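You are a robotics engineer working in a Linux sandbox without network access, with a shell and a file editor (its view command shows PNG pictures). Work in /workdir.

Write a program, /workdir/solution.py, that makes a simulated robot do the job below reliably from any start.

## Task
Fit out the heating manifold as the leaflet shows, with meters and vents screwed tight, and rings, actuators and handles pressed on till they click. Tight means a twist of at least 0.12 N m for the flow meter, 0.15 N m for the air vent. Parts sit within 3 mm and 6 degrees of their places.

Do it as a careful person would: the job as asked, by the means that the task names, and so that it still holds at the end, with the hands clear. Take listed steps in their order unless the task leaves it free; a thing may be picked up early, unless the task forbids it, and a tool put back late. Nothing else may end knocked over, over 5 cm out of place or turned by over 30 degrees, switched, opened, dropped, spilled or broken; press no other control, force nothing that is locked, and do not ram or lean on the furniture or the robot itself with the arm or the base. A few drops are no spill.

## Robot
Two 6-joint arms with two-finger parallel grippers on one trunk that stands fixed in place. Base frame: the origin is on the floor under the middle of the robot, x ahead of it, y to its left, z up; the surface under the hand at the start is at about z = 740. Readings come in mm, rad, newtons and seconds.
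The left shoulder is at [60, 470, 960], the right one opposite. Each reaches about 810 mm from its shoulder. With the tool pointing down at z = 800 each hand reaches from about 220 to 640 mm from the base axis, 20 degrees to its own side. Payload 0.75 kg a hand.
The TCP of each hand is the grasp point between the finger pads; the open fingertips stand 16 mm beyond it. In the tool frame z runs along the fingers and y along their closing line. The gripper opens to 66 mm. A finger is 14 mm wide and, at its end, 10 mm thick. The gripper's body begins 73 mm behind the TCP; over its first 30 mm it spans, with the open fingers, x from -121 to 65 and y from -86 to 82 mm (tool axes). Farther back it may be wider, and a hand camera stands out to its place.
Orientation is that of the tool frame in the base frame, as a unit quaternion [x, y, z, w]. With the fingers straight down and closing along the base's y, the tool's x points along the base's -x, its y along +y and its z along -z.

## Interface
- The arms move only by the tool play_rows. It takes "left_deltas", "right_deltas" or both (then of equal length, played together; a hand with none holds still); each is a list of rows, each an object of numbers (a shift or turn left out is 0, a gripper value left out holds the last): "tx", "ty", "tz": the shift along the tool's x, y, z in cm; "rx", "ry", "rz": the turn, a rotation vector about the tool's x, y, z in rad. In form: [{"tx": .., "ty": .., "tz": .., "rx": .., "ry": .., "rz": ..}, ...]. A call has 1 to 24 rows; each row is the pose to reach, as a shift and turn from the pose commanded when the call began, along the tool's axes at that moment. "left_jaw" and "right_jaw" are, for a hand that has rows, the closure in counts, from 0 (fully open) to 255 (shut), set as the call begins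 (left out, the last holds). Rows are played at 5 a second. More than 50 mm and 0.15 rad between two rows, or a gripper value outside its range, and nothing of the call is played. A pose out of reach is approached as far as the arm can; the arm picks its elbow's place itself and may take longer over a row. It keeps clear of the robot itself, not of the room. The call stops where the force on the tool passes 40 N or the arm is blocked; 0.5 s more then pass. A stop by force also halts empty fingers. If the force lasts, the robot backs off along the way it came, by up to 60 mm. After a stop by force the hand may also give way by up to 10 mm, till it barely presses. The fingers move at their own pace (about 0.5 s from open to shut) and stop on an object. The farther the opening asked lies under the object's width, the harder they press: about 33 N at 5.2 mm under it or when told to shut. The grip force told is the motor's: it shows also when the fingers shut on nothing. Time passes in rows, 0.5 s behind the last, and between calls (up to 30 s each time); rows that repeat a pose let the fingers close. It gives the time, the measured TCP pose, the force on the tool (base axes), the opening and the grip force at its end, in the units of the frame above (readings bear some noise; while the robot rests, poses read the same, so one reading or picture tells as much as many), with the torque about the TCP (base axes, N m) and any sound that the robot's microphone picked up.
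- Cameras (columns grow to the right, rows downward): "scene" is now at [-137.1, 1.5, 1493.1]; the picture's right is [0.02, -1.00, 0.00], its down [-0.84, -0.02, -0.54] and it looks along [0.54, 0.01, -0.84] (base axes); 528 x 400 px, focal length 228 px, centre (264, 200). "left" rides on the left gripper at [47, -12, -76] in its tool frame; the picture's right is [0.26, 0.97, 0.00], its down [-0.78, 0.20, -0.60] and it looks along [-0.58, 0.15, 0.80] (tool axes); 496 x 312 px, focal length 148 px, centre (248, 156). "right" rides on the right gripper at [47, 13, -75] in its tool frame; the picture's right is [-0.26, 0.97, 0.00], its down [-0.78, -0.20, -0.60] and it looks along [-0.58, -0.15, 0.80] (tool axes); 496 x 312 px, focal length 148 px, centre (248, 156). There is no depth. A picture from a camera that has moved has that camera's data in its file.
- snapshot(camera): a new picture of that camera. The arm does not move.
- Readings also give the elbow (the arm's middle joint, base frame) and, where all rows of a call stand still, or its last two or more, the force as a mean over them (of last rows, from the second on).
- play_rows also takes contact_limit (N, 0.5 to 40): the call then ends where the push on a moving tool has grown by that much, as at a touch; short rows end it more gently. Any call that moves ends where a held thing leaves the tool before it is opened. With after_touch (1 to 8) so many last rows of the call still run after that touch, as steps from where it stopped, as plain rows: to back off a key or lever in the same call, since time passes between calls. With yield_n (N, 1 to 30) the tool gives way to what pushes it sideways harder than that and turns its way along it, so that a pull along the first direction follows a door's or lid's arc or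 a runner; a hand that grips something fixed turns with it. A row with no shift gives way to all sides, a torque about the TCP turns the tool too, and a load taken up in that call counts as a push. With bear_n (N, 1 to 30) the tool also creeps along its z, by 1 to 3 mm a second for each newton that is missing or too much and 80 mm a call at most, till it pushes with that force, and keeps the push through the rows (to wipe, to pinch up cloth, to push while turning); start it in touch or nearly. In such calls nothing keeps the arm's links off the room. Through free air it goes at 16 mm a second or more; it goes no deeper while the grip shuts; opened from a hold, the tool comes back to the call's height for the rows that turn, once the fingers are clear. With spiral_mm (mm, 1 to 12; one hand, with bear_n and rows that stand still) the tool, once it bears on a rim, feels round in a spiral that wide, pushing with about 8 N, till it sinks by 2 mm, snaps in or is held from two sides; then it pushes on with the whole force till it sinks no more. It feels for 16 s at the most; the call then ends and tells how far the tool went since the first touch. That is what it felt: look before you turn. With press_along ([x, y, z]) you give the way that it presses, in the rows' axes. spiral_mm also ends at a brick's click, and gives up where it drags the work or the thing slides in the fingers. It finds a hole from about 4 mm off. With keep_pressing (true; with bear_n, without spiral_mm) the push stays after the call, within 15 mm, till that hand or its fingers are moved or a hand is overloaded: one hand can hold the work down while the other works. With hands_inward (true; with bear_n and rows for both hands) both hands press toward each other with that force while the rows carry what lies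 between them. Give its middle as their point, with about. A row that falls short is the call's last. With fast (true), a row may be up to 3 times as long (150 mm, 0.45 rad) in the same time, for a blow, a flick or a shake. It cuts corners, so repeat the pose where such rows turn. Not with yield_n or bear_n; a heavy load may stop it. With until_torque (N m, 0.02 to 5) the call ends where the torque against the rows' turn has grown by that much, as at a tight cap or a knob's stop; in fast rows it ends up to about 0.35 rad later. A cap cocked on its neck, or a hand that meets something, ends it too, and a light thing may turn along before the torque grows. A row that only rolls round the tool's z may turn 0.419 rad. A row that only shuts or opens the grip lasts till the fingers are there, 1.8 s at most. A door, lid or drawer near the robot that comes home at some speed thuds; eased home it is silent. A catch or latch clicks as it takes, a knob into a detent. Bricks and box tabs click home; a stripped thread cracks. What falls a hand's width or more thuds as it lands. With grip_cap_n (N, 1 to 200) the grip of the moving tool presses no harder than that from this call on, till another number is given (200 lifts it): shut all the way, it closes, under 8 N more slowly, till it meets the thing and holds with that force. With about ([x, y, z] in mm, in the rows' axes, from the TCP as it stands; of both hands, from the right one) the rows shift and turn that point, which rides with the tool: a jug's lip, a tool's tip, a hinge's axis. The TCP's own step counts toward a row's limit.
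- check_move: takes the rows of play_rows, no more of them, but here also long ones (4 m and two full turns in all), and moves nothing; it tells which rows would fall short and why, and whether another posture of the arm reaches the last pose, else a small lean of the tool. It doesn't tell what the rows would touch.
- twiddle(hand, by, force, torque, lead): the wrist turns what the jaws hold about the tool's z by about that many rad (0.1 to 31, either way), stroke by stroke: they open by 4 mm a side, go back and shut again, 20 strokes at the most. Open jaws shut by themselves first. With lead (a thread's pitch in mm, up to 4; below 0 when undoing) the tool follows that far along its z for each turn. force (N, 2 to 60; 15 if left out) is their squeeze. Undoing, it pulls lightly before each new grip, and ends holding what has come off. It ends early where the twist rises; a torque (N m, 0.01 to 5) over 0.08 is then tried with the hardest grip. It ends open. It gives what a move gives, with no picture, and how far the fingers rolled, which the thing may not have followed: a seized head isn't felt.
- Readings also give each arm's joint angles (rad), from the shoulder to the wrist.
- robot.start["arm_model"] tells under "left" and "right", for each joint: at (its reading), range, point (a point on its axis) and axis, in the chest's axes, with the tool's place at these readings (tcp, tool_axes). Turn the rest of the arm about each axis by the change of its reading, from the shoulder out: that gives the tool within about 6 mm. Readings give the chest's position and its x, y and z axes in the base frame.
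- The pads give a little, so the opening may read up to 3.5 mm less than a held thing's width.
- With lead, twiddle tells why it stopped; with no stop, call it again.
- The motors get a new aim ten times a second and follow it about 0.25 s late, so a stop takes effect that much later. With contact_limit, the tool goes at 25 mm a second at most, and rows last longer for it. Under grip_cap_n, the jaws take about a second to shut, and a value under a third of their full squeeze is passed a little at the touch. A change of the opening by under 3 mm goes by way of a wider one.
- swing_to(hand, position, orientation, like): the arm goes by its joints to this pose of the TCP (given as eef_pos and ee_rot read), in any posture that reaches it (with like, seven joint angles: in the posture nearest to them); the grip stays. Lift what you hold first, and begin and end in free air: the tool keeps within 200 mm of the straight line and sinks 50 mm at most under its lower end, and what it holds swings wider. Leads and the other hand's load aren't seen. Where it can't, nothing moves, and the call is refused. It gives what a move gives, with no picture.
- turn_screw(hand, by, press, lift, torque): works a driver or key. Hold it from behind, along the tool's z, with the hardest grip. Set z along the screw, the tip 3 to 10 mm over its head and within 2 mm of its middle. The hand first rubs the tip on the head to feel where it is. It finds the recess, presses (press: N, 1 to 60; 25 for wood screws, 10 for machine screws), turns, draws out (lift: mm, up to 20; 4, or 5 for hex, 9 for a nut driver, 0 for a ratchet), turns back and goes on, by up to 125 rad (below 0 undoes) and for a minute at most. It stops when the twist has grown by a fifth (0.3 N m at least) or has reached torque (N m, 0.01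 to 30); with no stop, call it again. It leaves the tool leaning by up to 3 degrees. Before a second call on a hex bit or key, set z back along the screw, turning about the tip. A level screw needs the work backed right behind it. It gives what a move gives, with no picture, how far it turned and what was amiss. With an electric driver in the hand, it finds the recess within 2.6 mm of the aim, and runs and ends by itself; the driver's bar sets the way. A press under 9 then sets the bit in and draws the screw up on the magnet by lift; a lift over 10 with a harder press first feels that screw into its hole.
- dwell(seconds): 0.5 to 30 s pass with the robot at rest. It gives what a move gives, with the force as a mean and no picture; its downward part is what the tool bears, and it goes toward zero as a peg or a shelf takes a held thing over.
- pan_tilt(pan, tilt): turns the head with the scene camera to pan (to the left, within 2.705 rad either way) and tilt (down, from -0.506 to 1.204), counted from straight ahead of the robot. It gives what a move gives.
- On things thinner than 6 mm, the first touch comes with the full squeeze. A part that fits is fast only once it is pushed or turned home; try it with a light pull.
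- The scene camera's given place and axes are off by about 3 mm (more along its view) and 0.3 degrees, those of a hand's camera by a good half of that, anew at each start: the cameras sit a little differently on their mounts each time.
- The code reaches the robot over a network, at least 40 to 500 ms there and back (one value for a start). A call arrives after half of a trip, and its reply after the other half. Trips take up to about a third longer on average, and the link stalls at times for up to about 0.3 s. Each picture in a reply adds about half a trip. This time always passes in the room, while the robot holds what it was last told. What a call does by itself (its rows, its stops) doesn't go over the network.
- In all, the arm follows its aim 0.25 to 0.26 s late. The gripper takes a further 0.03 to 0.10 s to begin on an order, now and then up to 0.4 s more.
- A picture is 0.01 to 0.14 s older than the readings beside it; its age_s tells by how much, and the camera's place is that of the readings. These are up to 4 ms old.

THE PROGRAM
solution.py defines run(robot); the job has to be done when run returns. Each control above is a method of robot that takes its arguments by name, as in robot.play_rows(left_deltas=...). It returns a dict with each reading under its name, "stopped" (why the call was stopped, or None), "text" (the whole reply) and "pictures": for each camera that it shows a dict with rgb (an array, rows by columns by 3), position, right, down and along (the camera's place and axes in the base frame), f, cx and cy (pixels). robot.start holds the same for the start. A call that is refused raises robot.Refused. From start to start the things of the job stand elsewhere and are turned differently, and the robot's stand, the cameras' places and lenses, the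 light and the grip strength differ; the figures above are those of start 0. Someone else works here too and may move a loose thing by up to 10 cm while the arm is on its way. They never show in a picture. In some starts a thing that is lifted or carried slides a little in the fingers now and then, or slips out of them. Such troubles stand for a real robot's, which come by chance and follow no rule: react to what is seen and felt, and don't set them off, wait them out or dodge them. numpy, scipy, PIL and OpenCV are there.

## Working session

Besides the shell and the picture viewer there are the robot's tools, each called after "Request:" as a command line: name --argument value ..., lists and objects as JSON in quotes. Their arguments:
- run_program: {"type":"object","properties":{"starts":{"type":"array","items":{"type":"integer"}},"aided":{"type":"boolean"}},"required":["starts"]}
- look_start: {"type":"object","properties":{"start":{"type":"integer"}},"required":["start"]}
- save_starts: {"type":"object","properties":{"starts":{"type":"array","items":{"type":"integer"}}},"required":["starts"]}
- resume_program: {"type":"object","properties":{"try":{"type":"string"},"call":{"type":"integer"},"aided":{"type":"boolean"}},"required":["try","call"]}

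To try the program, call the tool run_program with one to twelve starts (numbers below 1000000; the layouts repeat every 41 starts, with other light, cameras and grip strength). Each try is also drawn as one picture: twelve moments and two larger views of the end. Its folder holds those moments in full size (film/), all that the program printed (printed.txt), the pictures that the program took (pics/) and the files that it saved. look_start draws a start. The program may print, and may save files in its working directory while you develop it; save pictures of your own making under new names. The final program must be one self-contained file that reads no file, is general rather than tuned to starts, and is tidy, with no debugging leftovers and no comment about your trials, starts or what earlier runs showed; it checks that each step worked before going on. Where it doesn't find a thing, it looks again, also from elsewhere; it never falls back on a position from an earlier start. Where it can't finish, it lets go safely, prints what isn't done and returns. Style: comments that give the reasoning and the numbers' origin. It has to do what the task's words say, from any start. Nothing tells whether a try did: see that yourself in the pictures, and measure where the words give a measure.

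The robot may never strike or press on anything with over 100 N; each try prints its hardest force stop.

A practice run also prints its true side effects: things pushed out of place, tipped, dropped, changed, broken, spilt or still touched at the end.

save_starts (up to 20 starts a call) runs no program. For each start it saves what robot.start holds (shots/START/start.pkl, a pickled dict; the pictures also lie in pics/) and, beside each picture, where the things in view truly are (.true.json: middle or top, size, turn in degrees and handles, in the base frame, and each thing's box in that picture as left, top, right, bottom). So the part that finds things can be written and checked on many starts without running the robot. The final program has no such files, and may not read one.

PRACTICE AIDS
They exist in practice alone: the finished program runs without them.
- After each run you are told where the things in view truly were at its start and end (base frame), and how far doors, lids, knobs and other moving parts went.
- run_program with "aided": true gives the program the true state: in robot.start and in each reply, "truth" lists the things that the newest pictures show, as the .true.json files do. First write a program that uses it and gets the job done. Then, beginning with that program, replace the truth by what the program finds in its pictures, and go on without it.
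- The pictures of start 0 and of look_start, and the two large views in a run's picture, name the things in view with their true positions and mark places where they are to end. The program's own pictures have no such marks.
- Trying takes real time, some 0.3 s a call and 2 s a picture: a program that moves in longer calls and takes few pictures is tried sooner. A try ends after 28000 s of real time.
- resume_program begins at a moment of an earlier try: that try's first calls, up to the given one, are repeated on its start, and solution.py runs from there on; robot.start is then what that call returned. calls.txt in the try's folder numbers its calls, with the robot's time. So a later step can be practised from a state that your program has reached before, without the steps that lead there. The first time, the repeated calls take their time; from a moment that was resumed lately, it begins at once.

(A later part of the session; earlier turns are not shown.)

```bash
cd /workdir; cat src/a_base.py src/b_arm.py
```

```text
import base64
import itertools
import zlib

import cv2
import numpy as np
from scipy.optimize import least_squares
from scipy.spatial.transform import Rotation

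# Lengths are in mm, angles in rad, forces in N, all in the base frame.
TABLE_Z = 740.0
EX, EY, EZ = np.eye(3)
DEG = np.pi / 180


class Trouble(Exception):
    """A step did not work out; whoever catches this looks again and tries anew."""


def note(*words):
    """Reports progress."""
    print(*words)


# ---------------------------------------------------------------- geometry

def unit(v):
    v = np.asarray(v, float)
    return v / np.maximum(np.linalg.norm(v, axis=-1, keepdims=True), 1e-12)


def norm(v):
    return np.linalg.norm(v, axis=-1)


def turn(rotvec):
    """Rotation matrices from rotation vectors."""
    return Rotation.from_rotvec(rotvec).as_matrix()


def rotvec(matrix):
    return Rotation.from_matrix(matrix).as_rotvec()


def angle(a, b):
    """The angle between two directions."""
    return np.arctan2(norm(np.cross(a, b)), np.sum(np.multiply(a, b), -1))


def swing(a, b):
    """The least rotation that takes direction a to direction b."""
    axis = np.cross(a, b)
    return turn(unit(axis if norm(axis) > 1e-9 else square_to(a)) * angle(a, b))


def square_to(a):
    """Some direction at right angles to a."""
    return unit(np.cross(a, EX if abs(a[0]) < 0.7 else EY))


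def heading(azimuth):
    return np.stack([np.cos(azimuth), np.sin(azimuth), np.zeros_like(azimuth)], -1)


def pose(position=0.0, rotation=np.eye(3)):
    """4 x 4 poses from positions and rotation matrices; either may be a stack."""
    position, rotation = np.asarray(position, float), np.asarray(rotation)
    t = np.zeros(np.broadcast_shapes(position.shape[:-1], rotation.shape[:-2]) + (4, 4))
    t[..., :3, :3], t[..., :3, 3], t[..., 3, 3] = rotation, position, 1
    return t


def inverse(t):
    back = np.swapaxes(t[..., :3, :3], -1, -2)
    return pose(-(back @ t[..., :3, 3:])[..., 0], back)


def apply(t, points):
    return np.asarray(points) @ np.swapaxes(t[..., :3, :3], -1, -2) + t[..., None, :3, 3]


def shifted(t, shift):
    return pose(t[..., :3, 3] + shift, t[..., :3, :3])


def tool_pose(position, along, closing):
    """The pose of a tool whose fingers point along one direction and close along the other."""
    z, y = np.broadcast_arrays(unit(along), closing)
    x = unit(np.cross(y, z))
    return pose(position, np.stack([x, np.cross(z, x), z], -1))


def pointing_down(position, yaw=0.0, lean=(0.0, 0.0)):
    """Fingers down, the hand's camera looking toward yaw; lean tips the fingers toward x and y."""
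    t = tool_pose(position, -EZ, heading(yaw + np.pi / 2))
    return pose(position, turn([lean[1], -lean[0], 0]) @ t[:3, :3])


def between(a, b, fractions):
    """Poses on the straight way from pose a to pose b."""
    s = np.asarray(fractions, float)[:, None]
    return pose(a[:3, 3] + s * (b[:3, 3] - a[:3, 3]),
                a[:3, :3] @ turn(s * rotvec(a[:3, :3].T @ b[:3, :3])))


def apart(a, b):
    """Distance and angle between poses."""
    trace = np.sum(a[..., :3, :3] * b[..., :3, :3], (-1, -2))
    return norm(a[..., :3, 3] - b[..., :3, 3]), np.arccos(np.clip((trace - 1) / 2, -1, 1))
from a_base import *  # DEV

# ---------------------------------------------------------------- the arms

# Link lengths, read off robot.start["arm_model"].
UPPER_ARM = np.array([60.0, 0.0, 300.0])
FOREARM = 300.0
WRIST_TO_TCP = 199.7
MOVING_JOINTS = [0, 1, 3, 4, 5, 6]     # the third of the seven readings is always 0
# A little inside the given ranges. The elbow is straight at 0.2; near there the robot falls short of its rows.
JOINT_LOW = np.array([-2.9, -1.7, 0.42, -2.9, -1.75, -3.02])
JOINT_HIGH = np.array([2.9, 1.2, 3.0, 2.9, 2.15, 3.02])

# Measured with free moves all over the table: a joint ends SAG rad per N m of gravity torque past
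# its command, and STICTION rad short of it in the direction in which it last moved.
SAG = np.array([0.0, 3.2, 2.5, 15.0, 12.0, 0.0]) * 1e-3
STICTION = np.array([4.0, 12.0, 7.5, 2.5, 1.5, 5.5]) * 1e-3

FULL_OPENING = 66.0
FINGER_TIP = 16.0                      # along the tool's z
PALM = -73.0

# Spread of an arm's unknowns from start to start: joint zeros (rad), tilt of its foot (rad),
# shift of its foot (mm), shift (mm) and turn (rad) of its camera on the mount.
CALIBRATION_SPREAD = np.array([0.02] * 3 + [0.035] * 3 + [0.01] * 2 + [1.5] * 3 + [1.5] * 3 + [0.004] * 3)


def finger_half_width(z):
    """A finger at the tool's z: 14 wide and 10 thick at its tip, and growing toward its root."""
    return np.minimum(7 + 0.36 * (FINGER_TIP - z), 29)


def finger_thickness(z):
    return np.clip(3 + 0.45 * (FINGER_TIP - z), 10, 28)


def spin(axis, angles):
    """Rotation matrices about the y axis (1) or the z axis (2)."""
    c, s = np.cos(angles), np.sin(angles)
    i, j = (2, 0) if axis == 1 else (0, 1)
    r = np.zeros(np.shape(angles) + (3, 3))
    r[..., axis, axis], r[..., i, i], r[..., j, j], r[..., j, i], r[..., i, j] = 1, c, c, s, -s
    return r


class Kinematics:
    """One arm's geometry: as the robot reckons it ("nominal") and as it truly is."""

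    def __init__(self, side, shoulder, mount):
        self.sign = 1.0 if side == "right" else -1.0     # the left arm's roll joints are mirrored
        self.shoulder = np.asarray(shoulder, float)
        self.mount = mount                               # the camera's given pose in the tool frame
        self.calibrate(np.zeros(len(CALIBRATION_SPREAD)))

    def calibrate(self, unknowns):
        self.unknowns = unknowns
        self.zeros = unknowns[:6]
        tilt = turn([*unknowns[6:8], 0])
        self.foot = pose(self.shoulder + unknowns[8:11] - tilt @ self.shoulder, tilt)
        self.true_mount = pose(self.mount[:3, 3] + unknowns[11:14], turn(unknowns[14:17]) @ self.mount[:3, :3])

    def links(self, q):
        """Nominal elbow, wrist and tool pose."""
        q = np.asarray(q)
        upper = spin(2, self.sign * q[..., 0]) @ spin(1, q[..., 1])
        elbow = self.shoulder + upper @ UPPER_ARM
        fore = upper @ spin(1, q[..., 2])
        wrist = elbow + FOREARM * fore[..., 2]
        tool = fore @ spin(2, self.sign * q[..., 3]) @ spin(1, q[..., 4]) @ spin(2, self.sign * q[..., 5])
        return elbow, wrist, pose(wrist + WRIST_TO_TCP * tool[..., 2], tool)

    def nominal(self, q):
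        return self.links(q)[2]

    def nominal_joints(self, t):
        """Joint angles (elbow up, wrist bent down) for nominal poses; NaN out of reach."""
        w = t[..., :3, 3] - WRIST_TO_TCP * t[..., :3, 2] - self.shoulder
        upper, crook = norm(UPPER_ARM), np.arctan2(UPPER_ARM[0], UPPER_ARM[2])
        cosine = (np.sum(w * w, -1) - upper ** 2 - FOREARM ** 2) / (2 * upper * FOREARM)
        bend = np.arccos(np.where(np.abs(cosine) <= 1, cosine, np.nan))
        waist = np.arctan2(w[..., 1], w[..., 0])
        shoulder = (np.arctan2(norm(w[..., :2]), w[..., 2]) - crook
                    - np.arctan2(FOREARM * np.sin(bend), upper + FOREARM * np.cos(bend)))
        m = np.swapaxes(spin(2, waist) @ spin(1, shoulder + bend + crook), -1, -2) @ t[..., :3, :3]
        return np.stack([self.sign * waist, shoulder, bend + crook,
                         self.sign * np.arctan2(m[..., 1, 2], m[..., 0, 2]),
                         np.arccos(np.clip(m[..., 2, 2], -1, 1)),
                         self.sign * np.arctan2(m[..., 2, 1], -m[..., 2, 0])], -1)

    def true(self, q):
        """Where the tool truly is at these readings."""
        return self.foot @ self.nominal(q + self.zeros)

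    def joints(self, t):
        """The readings at which the tool truly has these poses."""
        return self.nominal_joints(inverse(self.foot) @ t) - self.zeros

    def reaches(self, t):
        """Whether poses lie in the joints' ranges, away from the wrist's straight (singular) posture."""
        q = self.joints(t)
        return np.all((q >= JOINT_LOW) & (q <= JOINT_HIGH), -1) & (q[..., 4] > 0.25)

    def camera(self, q):
        """Where the hand's camera truly is at these readings."""
        return self.true(q) @ self.true_mount

    def sharpen(self, q, t, angle_spread=6e-4):
        """Joint readings are coarse (steps of 1.5 mrad); the nominal pose t read with them (to 0.1 mm) refines them."""
        poses = self.nominal(q + np.vstack([np.zeros(6), 1e-5 * np.eye(6)]))
        misses = np.hstack([(poses[:, :3, 3] - t[:3, 3]) / 0.1, rotvec(poses[:, :3, :3] @ t[:3, :3].T) / angle_spread])
        slope = (misses[1:] - misses[0]) / 1e-5
        return q - np.linalg.solve(slope @ slope.T + np.eye(6) / 6e-4 ** 2, slope @ misses[0])

    def sag(self, q):
        """How far gravity pulls the joints past their commands (link masses of about 0.8, 0.5, 0.9 kg)."""
        elbow, wrist, tool = self.links(q)
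        hand = wrist + 80 * tool[..., :3, 2]
        upper, fore = self.shoulder + 0.7 * (elbow - self.shoulder), elbow + 0.43 * (wrist - elbow)
        pitch = heading(self.sign * np.asarray(q)[..., 0] + np.pi / 2)
        roll = unit(wrist - elbow)

        def torque(axis, pivot, *masses):
            return sum(np.sum(np.cross(at - pivot, -9.81e-3 * kg * EZ) * axis, -1) for kg, at in masses)

        shoulder = torque(pitch, self.shoulder, (0.8, upper), (0.5, fore), (0.9, hand))
        return SAG * np.stack([0 * shoulder, shoulder, torque(pitch, elbow, (0.5, fore), (0.9, hand)),
                               torque(self.sign * roll, wrist, (0.9, hand)),
                               torque(unit(np.cross(roll, tool[..., :3, 2])), wrist, (0.9, hand)), 0 * shoulder], -1)


def given_camera(picture):
    axes = np.array([picture["right"], picture["down"], picture["along"]]).T
    return pose(picture["position"], Rotation.from_matrix(axes).as_matrix())


def given_tool(reply, side):
    return pose(reply[side + "_eef_pos"], Rotation.from_quat(reply[side + "_ee_rot"]).as_matrix())


class View:
    """A hand camera's picture with the readings that place it."""

    def __init__(self, arm, picture):
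        self.arm, self.opening, self.load = arm, arm.opening, arm.load
        self.rgb = np.asarray(picture["rgb"])
        self.f = picture["f"]
        self.centre = np.array([picture["cx"], picture["cy"]]) - 0.5     # pixel centres lie at whole numbers
        self.q = arm.sharpen(arm.q, given_camera(picture) @ inverse(arm.mount), 1e-4)
        self.place()

    def place(self):
        self.camera = self.arm.camera(self.q)
        self.tool = self.arm.true(self.q)
        self.eye = self.camera[:3, 3]

    def project(self, points):
        """Pixels and depths of points."""
        local = (np.asarray(points) - self.eye) @ self.camera[:3, :3]
        depth = local[..., 2]
        return local[..., :2] / np.maximum(depth, 1e-3)[..., None] * self.f + self.centre, depth

    def rays(self, pixels):
        xy = (np.asarray(pixels) - self.centre) / self.f
        return unit(np.concatenate([xy, np.ones_like(xy[..., :1])], -1) @ self.camera[:3, :3].T)

    def shows(self, point, within):
        pixel, depth = self.project(point)
        return depth > 0 and norm(point - self.eye) < within and np.all(np.abs(pixel - self.centre) < self.centre - 5)

    def hides(self, point):
        """Whether a finger, or what the fingers hold, is in front of a point."""
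        sight = apply(inverse(self.tool), self.eye + np.arange(20, 150, 5)[:, None] * unit(point - self.eye))
        x, y, z = np.abs(sight[:, 0]), np.abs(sight[:, 1]) - self.opening / 2, sight[:, 2]
        if np.any((z < FINGER_TIP + 3) & (x < finger_half_width(z) + 3) & (y > -3) & (y < finger_thickness(z) + 3)):
            return True
        return self.load is not None and self.load.kind.contains(apply(inverse(self.load.pose), sight), 3).any()


class Arm(Kinematics):
    """Moves one arm to true poses, making up for its sag and friction."""

    def __init__(self, robot, side):
        chest = np.array(robot.start["chest position"]).round()
        super().__init__(side, chest + robot.start["arm_model"][side]["point"][1],
                         inverse(given_tool(robot.start, side)) @ given_camera(robot.start["pictures"][side]))
        self.robot, self.side = robot, side
        self.jaw, self.load, self.clicked = 0, None, False
        self.read(robot.start)
        self.forget_command()

    def read(self, reply):
        self.reply = reply
        self.stopped = reply.get("stopped") or ("out of reach" if "out of reach" in reply["text"] else None)
        self.listen(reply)
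        self.opening = reply[self.side + "_width"]
        self.force = np.array(reply[self.side + "_ft_force"])
        self.moment = np.array(reply[self.side + "_moment"])
        self.q = self.sharpen(np.array(reply[self.side + "_joint angles"])[MOVING_JOINTS], given_tool(reply, self.side))
        return reply

    def listen(self, reply):
        self.clicked |= any(sound in reply["text"].partition("heard")[2] for sound in ("snap", "click"))

    @property
    def tool(self):
        return self.true(self.q)

    def forget_command(self):
        """After a stop the command is unknown; take the one that would hold the arm where it is."""
        command = self.q - self.sag(self.q)
        # A too straight elbow is bent in such a way that the hand stays about where it is.
        command += max(JOINT_LOW[2] - 0.04 - command[2], 0) * np.array([0, -0.5, 1, 0, -0.5, 0])
        self.command, self.command_known = np.clip(command, JOINT_LOW - 0.04, JOINT_HIGH + 0.015), False

    def look(self):
        reply = self.robot.snapshot(camera=self.side)
        self.listen(reply)
        return View(self, reply["pictures"][self.side])

    def restate_command(self):
        """Rows count from the last command, so an unknown one is first replaced by the only absolute order there is."""
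        if self.command_known:
            return
        t = self.nominal(self.command)
        self.read(self.robot.swing_to(hand=self.side, position=t[:3, 3].tolist(),
                                      orientation=Rotation.from_matrix(t[:3, :3]).as_quat().tolist(),
                                      like=np.insert(self.command, 2, 0).tolist()))
        self.command_known = not self.stopped

    def rows(self, commands, pace=0.13, **options):
        """Plays joint commands, in rows of at most 45 mm and pace rad; returns why it was stopped, or None."""
        for _ in range(2):      # even steps of the joints are uneven for the tool, so a second round is needed
            commands = np.vstack([self.command, commands])
            distances, rotations = apart(self.nominal(commands[:-1]), self.nominal(commands[1:]))
            counts = np.maximum(distances / 46, rotations / pace).astype(int) + 1
            commands = np.vstack([np.linspace(a, b, count + 1)[1:] for a, b, count in zip(commands, commands[1:], counts)])
        per_call = min(24, int(3 / pace))     # a call's whole turn stays under half a turn
        for first in range(0, len(commands), per_call):
            batch = commands[first:first + per_call]
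            rows = [dict(zip(("tx", "ty", "tz", "rx", "ry", "rz"), (*(t[:3, 3] / 10).tolist(), *rotvec(t[:3, :3]).tolist())))
                    for t in inverse(self.nominal(self.command)) @ self.nominal(batch)]
            self.read(self.robot.play_rows(**{self.side + "_deltas": rows, self.side + "_jaw": self.jaw}, **options))
            self.command = batch[-1]
            if self.stopped or "bear_n" in options:
                self.forget_command()
                break
        return self.stopped

    def follow(self, path, **options):
        """Takes the joints through a path of readings; returns why it was stopped, or None."""
        self.restate_command()
        path = np.asarray(path)
        lead = STICTION * np.tanh(np.diff(np.vstack([self.q, path]), axis=0) / 0.001)
        commands = path - self.sag(path) + lead
        # The arm creeps on for most of a second; the last command is held, so that readings and pictures show it at rest.
        return self.rows(np.vstack([commands, commands[-1], commands[-1]]), **options)

    def line(self, goal, step=25.0):
        """Joint readings on the straight way to a pose, at most step mm and 0.1 rad apart."""
        distance, rotation = apart(self.tool, goal)
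        count = max(1, int(np.ceil(max(distance / step, rotation / 0.1))))
        path = self.joints(between(self.tool, goal, np.arange(1, count + 1) / count))
        if not np.all(np.abs(np.diff(np.vstack([self.q, path]), axis=0)) < 0.6):
            raise Trouble("a pose is out of reach")
        return path

    def move(self, goal, step=25.0, **options):
        return self.follow(self.line(goal, step), **options)

    def edge(self, goal, step=25.0):
        """A short move. A joint that already leans the right way keeps its lead, so the errors of SAG drop out."""
        self.restate_command()
        path = self.line(goal, step)
        short, slack = path[-1] - self.q, self.command + self.sag(self.q) - self.q
        lead = np.sign(short) * np.clip(np.sign(short) * slack, 0.9 * STICTION, 1.5 * STICTION + 0.005)
        commands = np.where(np.abs(short) > 7e-4, path - self.sag(path) + lead, self.command)
        return self.rows(np.vstack([commands, commands[-1], commands[-1]]))

    def settle(self, goal, along, tolerance=0.6, leeway=1.4):
        """Nudges the tool till it is within a tolerance of a line through the goal, and within a leeway along it.

        The joints stick and slip by a millimetre or two, so that may take several goes.
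        """
        for nudge in range(8):
            miss, eased = self.tool[:3, 3] - goal[:3, 3], max(1, nudge / 4)
            level = abs(miss @ along) < leeway * eased
            if level and norm(np.cross(miss, along)) < tolerance * eased and apart(self.tool, goal)[1] < 0.014 * eased:
                return
            if norm(self.force) > 17:      # more than friction explains: it bears on something
                return
            if self.edge(shifted(goal, level * (miss @ along) * along)):
                raise Trouble("a nudge was stopped: %s" % self.stopped)

    def roll(self, by, pace, **options):
        """Turns the tool about its z and leaves the other joints' commands alone; returns how far it went."""
        self.restate_command()
        before = self.q[5]
        self.rows(self.command + by * self.sign * np.eye(6)[5], pace, **options)
        return (self.q[5] - before) * self.sign

    def stay(self, count=1, **options):
        return self.rows(np.tile(self.command, (count, 1)), **options)

    def aim_jaws(self, opening):
        """Sets the opening that the fingers take during the next rows."""
        self.jaw = int(round(np.clip(255 * (1 - opening / FULL_OPENING), 0, 255)))

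    def grip(self, opening):
        self.aim_jaws(opening)
        self.stay()
```

```bash
cd /workdir; cat src/c_calib.py src/d_kit.py src/e_net.py
```

```text
from b_arm import *  # DEV

# ---------------------------------------------------------------- calibration on the table's cloth
#
# The readings are off by some mm and degrees, anew at each start. The cloth is flat and mottled, so
# two pictures of the same spot tell how far their cameras are off against each other. Some thousand
# such pairs fix each arm's joint zeros, foot and camera mount.

PLAN_CORNER = np.array([880.0, 700.0])     # far left corner of the plan view
PLAN_SHAPE = (480, 940)
PLAN_STEP = 1.5                            # mm a pixel
PATCH = 14                                 # half a patch's side, in plan pixels


def cloth_mask(rgb):
    """Pixels of the cloth, which stays green under any of the room's colour casts."""
    r, g, b = cv2.split(cv2.GaussianBlur(rgb.astype(np.float32), (0, 0), 0.8) + 1)
    green = (g > 1.08 * r) & (g < 2.4 * r) & (g > 0.95 * b) & (g < 1.8 * b) & (g > 30) & (g < 250)
    return cv2.erode(green.astype(np.uint8), np.ones((5, 5))).astype(np.float32)


def plan_points(cells):
    """Table points at (row, column) cells of the plan view."""
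    xy = PLAN_CORNER - PLAN_STEP * np.asarray(cells)
    return np.concatenate([xy, np.full_like(xy[..., :1], TABLE_Z)], -1)


def cloth_plan(view):
    """The cloth's mottle as seen from straight above, and where the picture shows it."""
    points = plan_points(np.moveaxis(np.indices(PLAN_SHAPE), 0, -1))
    mask = cloth_mask(view.rgb)
    light = np.log(view.rgb.sum(2, dtype=np.float32) + 3)
    plan = cv2.remap(np.dstack([light * mask, mask]), view.project(points)[0].astype(np.float32), None, cv2.INTER_CUBIC)
    # The mottle is 2 to 7 mm in size; shadows are coarser, the camera's grain is finer.
    fine, coarse = (cv2.GaussianBlur(plan, (0, 0), mm / PLAN_STEP) for mm in (2, 7))
    mottle = fine[..., 0] / np.maximum(fine[..., 1], 1e-3) - coarse[..., 0] / np.maximum(coarse[..., 1], 1e-3)
    seen = (plan[..., 1] > 0.95) & (norm(points[..., :2] - view.eye[:2]) < 1.6 * (view.eye[2] - TABLE_Z))
    return np.clip(mottle, -0.04, 0.04) * seen, cv2.blur(seen.astype(np.float32), (2 * PATCH + 1,) * 2)


def cloth_matches(views, search):
    """Rows of (view, other view, pixel, other pixel) that show the same spot of cloth."""
    plans = [cloth_plan(view) for view in views]
    reach, found = PATCH + search, []
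    for i, (mottle, cover) in enumerate(plans):
        for r, c in np.argwhere(cover[reach:-reach:20, reach:-reach:20] > 0.8) * 20 + reach:
            patch = mottle[r - PATCH:r + PATCH + 1, c - PATCH:c + PATCH + 1]
            others = [j % len(views) for j in range(i + 1, i + len(views)) if plans[j % len(views)][1][r, c] > 0.6]
            for j in others[::len(others) // 5 + 1]:
                score = cv2.matchTemplate(plans[j][0][r - reach:r + reach + 1, c - reach:c + reach + 1],
                                          patch, cv2.TM_CCORR_NORMED)
                _, best, _, (u, v) = cv2.minMaxLoc(score)
                if best > 0.55 and 0 < min(u, v) and max(u, v) < 2 * search:
                    cell = [r - search + v + peak_offset(score[v - 1:v + 2, u]),
                            c - search + u + peak_offset(score[v, u - 1:u + 2])]
                    found.append([i, j, *views[i].project(plan_points([r, c]))[0],
                                  *views[j].project(plan_points(cell))[0]])
    return np.array(found).reshape(-1, 6)


def peak_offset(three):
    """Where a parabola through three samples has its top."""
    return (three[2] - three[0]) / max(2 * (2 * three[1] - three[0] - three[2]), 1e-6)


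def calibrate(arms, views):
    """Fits the arms' unknowns to the pictures; returns the number of agreeing pairs and their median miss."""
    size = len(CALIBRATION_SPREAD)
    q = np.array([v.q for v in views])
    owner = np.array([arms.index(v.arm) for v in views])
    x = np.concatenate([arm.unknowns / CALIBRATION_SPREAD for arm in arms])
    for search, scales in ((32, (8.0, 2.0)), (8, (1.0,)), (4, (0.7,))):
        matches = cloth_matches(views, search)
        if len(matches) < 200:
            return 0, np.inf
        matches = matches[::len(matches) // 4000 + 1]
        index = matches[:, :2].astype(int)
        xy = (matches[:, 2:].reshape(-1, 2, 2) - views[0].centre) / np.array([v.f for v in views])[index][..., None]
        rays = np.concatenate([xy, np.ones_like(xy[..., :1])], -1)[..., None]

        def misses(x):
            cameras = np.empty((len(views), 4, 4))
            for k, arm in enumerate(arms):
                arm.calibrate(x[k * size:(k + 1) * size] * CALIBRATION_SPREAD)
                cameras[owner == k] = arm.camera(q[owner == k])
            eye, ray = cameras[index, :3, 3], (cameras[index, :3, :3] @ rays)[..., 0]
            spot = eye[..., :2] + ray[..., :2] * (TABLE_Z - eye[..., 2:]) / ray[..., 2:]
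            return spot[:, 0] - spot[:, 1]

        for scale in np.repeat(scales, 3):
            # Reweighting sheds false matches. Pairs share their pictures' errors, so they count for
            # about a tenth of what their number would say.
            weight = 0.3 / scale / np.sqrt(1 + (norm(misses(x)) / scale) ** 2)[:, None] ** 2
            x = least_squares(lambda x: np.concatenate([(misses(x) * weight).ravel(), x]), x, max_nfev=2).x
        miss = norm(misses(x))
        for view in views:
            view.place()
    return int(np.sum(miss < 2)), float(np.median(miss))


def cloth_edge(views):
    """The x at which the cloth, and so the table, begins."""
    points = plan_points(np.moveaxis(np.indices(PLAN_SHAPE), 0, -1)[:, 300:600:10])
    cloth = sum(cv2.remap(cloth_mask(view.rgb), view.project(points)[0].astype(np.float32), None, cv2.INTER_NEAREST)
                * (norm(points - view.eye) < 400) for view in views)
    covered = np.mean(cloth > 1, 1) > 0.4
    return points[np.flatnonzero(covered)[-1], 0, 0] if covered.any() else points[-1, 0, 0]
from c_calib import *  # DEV

# ---------------------------------------------------------------- the kit's shapes
#
# All sizes were measured in the hand cameras' pictures. A solid is the 32 corners of a prism.

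def post(radius, low, high, at=(0.0, 0.0)):
    """An upright cylinder."""
    rim = radius * heading(np.arange(16) * np.pi / 8) + [*at, 0]
    return np.vstack([rim + low * EZ, rim + high * EZ])


def block(xs, ys, zs):
    """A box between two x, two y and two z."""
    return np.tile([[x, y, z] for x in xs for y in ys for z in zs], (4, 1)).astype(float)


class Kind:
    """A kind of loose part. Its frame sits at its middle, z from foot to top, y along a handle's wings.

    stack: its sections as (radius, from, to), measured from the foot; for a handle, half its
    thickness and half its span take the radius' place.
    holds: heights above the foot at which the fingers may take it, the best first.
    rests: tilts (degrees) at which it stays on a table, each with how little use that is for fitting it.
    """

    def __init__(self, index, name, stack, holds, rests):
        self.index, self.name, self.holds, self.rests = index, name, holds, rests
        self.winged = len(stack[0]) == 4
        self.length = max(section[-1] for section in stack)
        self.stack = np.array(stack, float)
        self.stack[:, -2:] -= self.length / 2
        self.solids = np.array([block((-s[0], s[0]), (-s[1], s[1]), s[2:]) if self.winged else post(*s)
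                                for s in self.stack])
        self.points = np.unique(self.solids.reshape(-1, 3), axis=0)
        self.radius = norm(self.points[:, :2]).max()
        steps = 2 if self.winged else 36
        self.symmetries = pose(np.zeros(3), turn(np.arange(steps)[:, None] * 2 * np.pi / steps * EZ))

    def lowest(self, rotation):
        """How far its lowest point lies under its middle."""
        return -(rotation[..., 2, :] @ self.points.T).min(-1)

    def contains(self, points, margin):
        """Which points, given in its frame, lie in it or within a margin of it."""
        x, y, z = np.asarray(points).T
        return np.any([(np.maximum(abs(x) - s[0], abs(y) - s[1]) if self.winged else np.hypot(x, y) - s[0]) < margin
                       for s in self.stack] & (z > self.stack[:, -2:-1] - margin) & (z < self.stack[:, -1:] + margin), 0)


HANDLE_STACK = [(6.5, 7.5, 0, 17), (4, 26, 7, 21)]
METER = Kind(0, "flow meter", [(9.5, 0, 13.5), (13, 13.5, 21), (9.75, 21, 36), (7, 36, 72)], (48, 56, 66, 30, 17, 3), {0: 0, 95: 2})
RING = Kind(1, "lock ring", [(14.5, 0, 13)], (6.5, 9), {0: 0})
INSERT = Kind(2, "valve insert", [(9.3, 0, 13.5), (11.4, 13.5, 23), (5, 23, 31)], (17, 20), {0: 0, 81: 2, 147: 6})
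ACTUATOR = Kind(3, "actuator", [(19.5, 0, 52.5)], (36, 24), {0: 0, 90: 2, 180: 4})
VENT = Kind(4, "air vent", [(7.75, 0, 12.5), (11, 12.5, 21), (15.2, 21, 59), (4.25, 59, 67)], (40, 52, 27), {0: 0.3, 87: 2})
THERMOMETER = Kind(5, "thermometer", [(4.25, 0, 21.5), (19, 21.5, 34)], (27, 30, 9), {0: 0.8, 56: 0.8, 90: 2, 180: 4})
BLUE_HANDLE = Kind(6, "blue handle", HANDLE_STACK, (12, 8, 16), {0: 0, 90: 2, 180: 4})
RED_HANDLE = Kind(7, "red handle", HANDLE_STACK, (12, 8, 16), {0: 0, 90: 2, 180: 4})
CAP = Kind(8, "inlet cap", [(19, 0, 20)], (10, 13), {0: 0, 90: 0.5, 180: 4})
KINDS = [METER, RING, INSERT, ACTUATOR, VENT, THERMOMETER, BLUE_HANDLE, RED_HANDLE, CAP]

# What else the nets know, numbered on from the kinds: the tops of the manifold's ports, wells and
# stems, its two ends, the board's sleeves, small packs, and a foot corner of a standing leaflet.
PORT, WELL, STEM, INLET, PLUG, SLEEVE, PACK, CORNER = range(9, 17)
CLASSES = 17

# The manifold's frame lies on the table under the middle ports. x runs along the bars, away from
# the inlets; the blue bar lies at y = -48 and z = 60, the red one at y = 48 and z = 80.
BLUE_BAR, RED_BAR = BARS = np.array([[0, -48.0, 60], [0, 48.0, 80]])
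LOOPS = (50, 0, -50)

# Each bar's features as (class, place along the bar, top above its axis, radius).
BAR_FEATURES = ([(PORT, x, 34, 14.5) for x in LOOPS] + [(PORT, 100, 34, 12), (WELL, -100, 42, 9),
                (STEM, -153, 41, 4), (INLET, -194, 0, 0), (PLUG, 127, 0, 0)])
MANIFOLD_MARKS = [(mark, bar + [x, 0, top]) for bar in BARS for mark, x, top, _ in BAR_FEATURES]
MANIFOLD_SOLIDS = np.array(
    [post(radius, 0, bar[2] + top, (x, bar[1])) for bar in BARS for _, x, top, radius in BAR_FEATURES if radius]
    + [post(9, 0, bar[2] + 32, (-153, bar[1])) for bar in BARS]
    + [block(xs, bar[1] + np.array([-r, r]), (0, bar[2] + r)) for bar in BARS
       for xs, r in (((-194, -177), 16.5), ((-177, 130), 21))]
    + [block((x - 14, x + 14), (-96, 96), (0, 7)) for x in (-85, 85)])

# The kit's board has its frame on the table under its middle. Sleeves as (x, y, radius, top).
BOARD_HALF = np.array([132.5, 170.0])
BOARD_HEIGHT = 14.0
SLEEVES = ([(x, y, 13.5, 30) for x in (36, -32) for y in (134, 76.5, 19)]
           + [(104, y, 12, 30) for y in (-76, -139.5)] + [(36, y, 8.5, 37) for y in (-55, -129)])
BOARD_MARKS = [(SLEEVE, pose([x, y, top])) for x, y, _, top in SLEEVES]
BOARD_SOLIDS = np.array([block(*np.outer(BOARD_HALF, [-1, 1]), (0, BOARD_HEIGHT))]
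                        + [post(radius, 0, top, (x, y)) for x, y, radius, top in SLEEVES])

# A leaflet is a tent card, 420 wide, 193 deep and 265 high: here a stair that encloses it, with x
# along its foot from a corner and y toward its back.
LEAFLET_SOLIDS = np.array([block((-5, 425), (96.5 * z / 265 - 14, 200), (0, z + 8)) for z in np.linspace(20, 265, 13)])

TRUNK_FRONT = 130.0


class Seat:
    """A part's place on the manifold.

    middle: where the part's middle ends up. entry: the length over which it slides in a close fit.
    guide: the length before that over which it passes loosely over something.
    thread: the last part of the entry, which is covered by screwing. torque: what counts as tight.
    """

    def __init__(self, kind, bar, along, height, entry, guide=0.0, clicks=False, thread=0.0, torque=0.0):
        self.kind, self.entry, self.mouth = kind, entry, entry + guide
        self.clicks, self.thread, self.torque = clicks, thread, torque
        self.name = "%s on the %s bar at %d" % (kind.name, "red" if bar[1] > 0 else "blue", along)
        self.middle = bar + [along, 0, height]
        # Caps point out of the inlets; the others stand upright, handles in line with their bar.
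        self.local = pose(self.middle, turn(-np.pi / 2 * EY if kind is CAP else np.pi / 2 * EZ))
        self.filled = False      # a part sits here
        self.done = False        # ... and is known to be home, clicked in or screwed tight
        self.turned = 0.0        # how far it has been screwed in


def leaflet_steps():
    """The seats in the leaflet's order."""
    return ([Seat(METER, RED_BAR, x, 56, 14, thread=5, torque=0.12) for x in LOOPS]
            + [Seat(RING, RED_BAR, x, 48, 14.5, guide=36, clicks=True) for x in LOOPS]
            + [Seat(INSERT, BLUE_BAR, x, 36, 13.5) for x in LOOPS]
            + [Seat(ACTUATOR, BLUE_BAR, x, 52, 9, guide=17, clicks=True) for x in LOOPS]
            + [Seat(VENT, bar, 100, 54, 13.5, thread=4, torque=0.15) for bar in BARS[::-1]]
            + [Seat(THERMOMETER, bar, -100, 38, 21) for bar in BARS[::-1]]
            + [Seat(kind, bar, -153, 41, 10.5, clicks=True) for kind, bar in zip((BLUE_HANDLE, RED_HANDLE), BARS)]
            + [Seat(CAP, bar, -187.5, 0, 16.5) for bar in BARS[::-1]])
from d_kit import *  # DEV

# ---------------------------------------------------------------- finding things in a picture
#
# Two small convolutional nets, trained on pictures of the kit, do the seeing: the finder proposes
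# where things are, and the refiner corrects a guessed pose from a cut-out around it.

class Net:
    """A layer (weights, biases) folds square cells into one; (weights, biases, weights) is a residual block."""

    def __init__(self, layers):
        self.layers = layers

    def __call__(self, pictures, conditions):
        x = pictures.astype(np.float32) * np.float32(4 / 255) - np.float32(1.8)
        for weights, biases, *back in self.layers:
            count, rows, columns, depth = x.shape
            side = round((len(weights) / depth) ** 0.5)
            if back:
                padded = np.pad(x, ((0, 0), (side // 2,) * 2, (side // 2,) * 2, (0, 0)))
                cells = np.lib.stride_tricks.sliding_window_view(padded, (side, side), (1, 2)).transpose(0, 1, 2, 4, 5, 3)
            else:
                cells = x.reshape(count, rows // side, side, columns // side, side, depth).swapaxes(2, 3)
            y = (cells.reshape(-1, len(weights)) @ weights).reshape(*cells.shape[:3], -1)
            y += (conditions.astype(np.float32) @ biases)[:, None, None]
            x = x + (np.maximum(y, 0).reshape(-1, y.shape[3]) @ back[0]).reshape(x.shape) if back else y
        return x


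def chart_rays(points, distance):
    """Rays (in the chart's axes) through points of a stereographic chart, given in pixels from its middle.

    This projection keeps shapes, so a part looks alike anywhere in the wide picture; things at
    the given distance get one pixel a millimetre.
    """
    p = points / (2 * distance)
    stretch = 1 + p[..., :1] ** 2 + p[..., 1:] ** 2
    return np.concatenate([2 * p, 2 - stretch], -1) / stretch


def chart(view, axes, distance, points):
    """The picture redrawn at these points of a chart about the ray axes[:, 2]."""
    rays = chart_rays(points, np.float32(distance)) @ (axes.T @ view.camera[:3, :3]).astype(np.float32)
    source = rays[..., :2] / np.maximum(rays[..., 2:], 0.05) * np.float32(view.f) + view.centre.astype(np.float32)
    return cv2.remap(view.rgb, source, None, cv2.INTER_LINEAR)


def pixel_grid(corner, size):
    return np.dstack(np.meshgrid(*(np.arange(n, dtype=np.float32) + np.float32(c) for c, n in zip(corner, size))))


def is_winged(mark):
    return (mark == BLUE_HANDLE.index) | (mark == RED_HANDLE.index)


class Sighting:
    """A pose of a thing of class mark. weight and axis_weight are the inverse covariances of middle and axis."""

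    def __init__(self, mark, middle, axis=EZ, wing=EY, spread=10.0, axis_spread=1.0):
        self.mark, self.middle, self.axis, self.wing = mark, middle, axis, wing
        self.weight, self.axis_weight = np.eye(3) / spread ** 2, np.eye(3) / axis_spread ** 2
        self.evidence = -3.0     # the finder's log odds for it
        self.seen = 0.0          # how sure the refiner is that the thing is there
        self.blur = 0.0          # how unsure it is of the pose, for choosing between two readings

    @property
    def pose(self):
        """A round part's y is taken level, as fingers can best close on it that way."""
        return tool_pose(self.middle, self.axis, self.wing if is_winged(self.mark) else np.cross(EZ, self.axis) + 1e-6 * EY)


class Eyes:
    # Pixels a millimetre in the refiner's cut-out, so that each class about fills it.
    ZOOM = np.array([0.76, 1.6, 1.5, 0.88, 0.8, 1.15, 1.02, 1.02, 1.25, 1.3, 1.5, 1.5, 1.0, 1.0, 1.3, 0.6, 0.7])
    CUT_OUT = pixel_grid((-31.5, -31.5), (64, 64))
    CONE = 55 * DEG      # the finder looks this far from straight down

    def __init__(self):
        self.finder, self.refiner = map(Net, unpack_nets())

    def propose(self, view):
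        """Rough poses of whatever the picture shows."""
        axes, distance = np.diag([1.0, -1.0, -1.0]), 1.1 * (view.eye[2] - TABLE_Z - 35)
        rays = view.rays(pixel_grid((0, 0), np.array(view.rgb.shape[1::-1]) // 8 + 1) * 8).reshape(-1, 3) @ axes
        rays = rays[rays[:, 2] > np.cos(self.CONE)]
        if len(rays) < 100:
            return []
        points = 2 * distance * rays[:, :2] / (1 + rays[:, 2:])
        points = pixel_grid(points.min(0), (np.ptp(points, axis=0) // 8 + 2) * 8)
        out = self.finder(chart(view, axes, distance, points)[None], np.ones((1, 1)))[0]
        # For each cell of 8 x 8 pixels and each class: evidence, shift, scale, axis, doubled wing angle.
        out = out.reshape(*out.shape[:2], CLASSES, 9)
        evidence = np.ascontiguousarray(out[..., 0])
        found = []
        for row, column, mark in np.argwhere((evidence > -1.5) & (evidence == cv2.dilate(evidence, np.ones((3, 3))))):
            o = out[row, column, mark].astype(float)
            ray = chart_rays(points[8 * row, 8 * column] + 3.5 + 8 * o[1:3], distance)
            local, half = axes @ swing(EZ, ray), np.arctan2(o[8], o[7]) / 2
            wing, sight = local @ heading(half), axes @ ray
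            found.append(Sighting(mark, view.eye + sight * distance * 2 / (1 + ray[2]) * np.exp(-o[3] / 5),
                                  unit(local @ o[4:7]), unit(wing - sight * wing[2] / sight[2])))
            found[-1].evidence = o[0]
        return found

    def refine(self, view, guesses, rounds=2):
        """Corrected sightings, one for each guess."""
        for _ in range(rounds):
            guesses = [better for first in range(0, len(guesses), 8) for better in self.correct(view, guesses[first:first + 8])]
        return guesses

    def best_reading(self, view, kind, poses):
        """The surest and sharpest sighting of a part from several guessed poses, of which the first is the likeliest."""
        def surprise(s):
            # A ring is the same either way up, and both ends of a cap look alike from the side.
            return norm(s.middle - poses[0][:3, 3]) / 12 + {RING: 0, CAP: 1.6}.get(kind, 0.5) * angle(s.axis, poses[0][:3, 2])

        sightings = self.refine(view, [Sighting(kind.index, t[:3, 3], t[:3, 2], t[:3, 1]) for t in poses], 4)
        return min(sightings, key=lambda s: s.blur - 4 * np.log(s.seen) + surprise(s) - 0.5 * (s is sightings[0]))

    def correct(self, view, guesses):
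        """One round. Each cut-out is turned so that the guessed axis points up, and is also read mirrored."""
        pictures, conditions, charts = [], [], []
        for guess in guesses:
            ray, distance, mark = unit(guess.middle - view.eye), norm(guess.middle - view.eye), guess.mark
            axis = -guess.axis if mark == RING.index and guess.axis @ ray > 0 else guess.axis
            down = unit((np.cross(ray, guess.wing) if is_winged(mark) else ray * (axis @ ray) - axis) + 1e-6 * square_to(ray))
            down = -down if down @ axis > 0 else down
            axes = np.column_stack([np.cross(down, ray), down, ray])
            picture = chart(view, axes, distance * self.ZOOM[mark], self.CUT_OUT)
            a, w = axis @ axes, guess.wing @ axes * is_winged(mark)
            w = -w if w[0] < 0 else w
            for mirror in (1, -1):
                condition = np.zeros(3 * CLASSES + 4)
                condition[mark:3 * CLASSES:CLASSES] = 1, a[1], a[2]
                condition[-4:] = mirror * a[0], w[0], mirror * w[2], 100 / distance - 0.6
                pictures.append(picture[:, ::mirror])
                conditions.append(condition)
            charts.append((axes, distance, a, w))
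        out = self.refiner(np.array(pictures), np.array(conditions)).reshape(len(guesses), 2, -1).astype(float)
        # Outputs: evidence, shift (in 4 pixels), log range (in 1/12), change of axis and of wing
        # (in 1/4), and the log spreads of shift, range, axis across the ray and axis along it.
        out[:, 1, [1, 4, 8, 9]] *= -1
        better = []
        for guess, (axes, distance, a, w), o in zip(guesses, charts, out.mean(1)):
            zoom, mark = self.ZOOM[guess.mark], guess.mark
            distance_now = distance * np.exp(np.clip(o[3] / 12, -0.3, 0.3))
            s = Sighting(mark, view.eye + axes @ chart_rays(4 * o[1:3], distance * zoom) * distance_now, guess.axis)
            if not PORT <= mark <= PACK:
                s.axis = unit(axes @ (a + o[4:7] / 4))
            if is_winged(mark):
                s.wing = unit(axes @ (w + o[7:10] / 4))
            # The calibration leaves 0.3 mm and 0.15 degrees, on top of what the net expects of itself.
            spread = np.exp(np.clip(o[10:] - 1.5, -5, 2))
            across = np.hypot(3 * spread[0] / zoom, 0.3 + 0.0025 * distance)
            s.weight = axes / np.array([across, across, distance * np.hypot(spread[1] / 9, 0.012)]) ** 2 @ axes.T
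            s.axis_weight = axes / np.hypot(spread[[2, 2, 3]] / 4, 0.02) ** 2 @ axes.T
            s.evidence, s.seen, s.blur = guess.evidence, 1 / (1 + np.exp(-np.clip(o[0], -20, 20))), o[10:].sum()
            better.append(s)
        return better


def unpack_nets():  # DEV
    import pickle, os  # DEV
    return [pickle.load(open('/workdir/ml/' + n, 'rb')) for n in os.environ.get('NETS', 'D.pkl,F.pkl').split(',')]  # DEV
```

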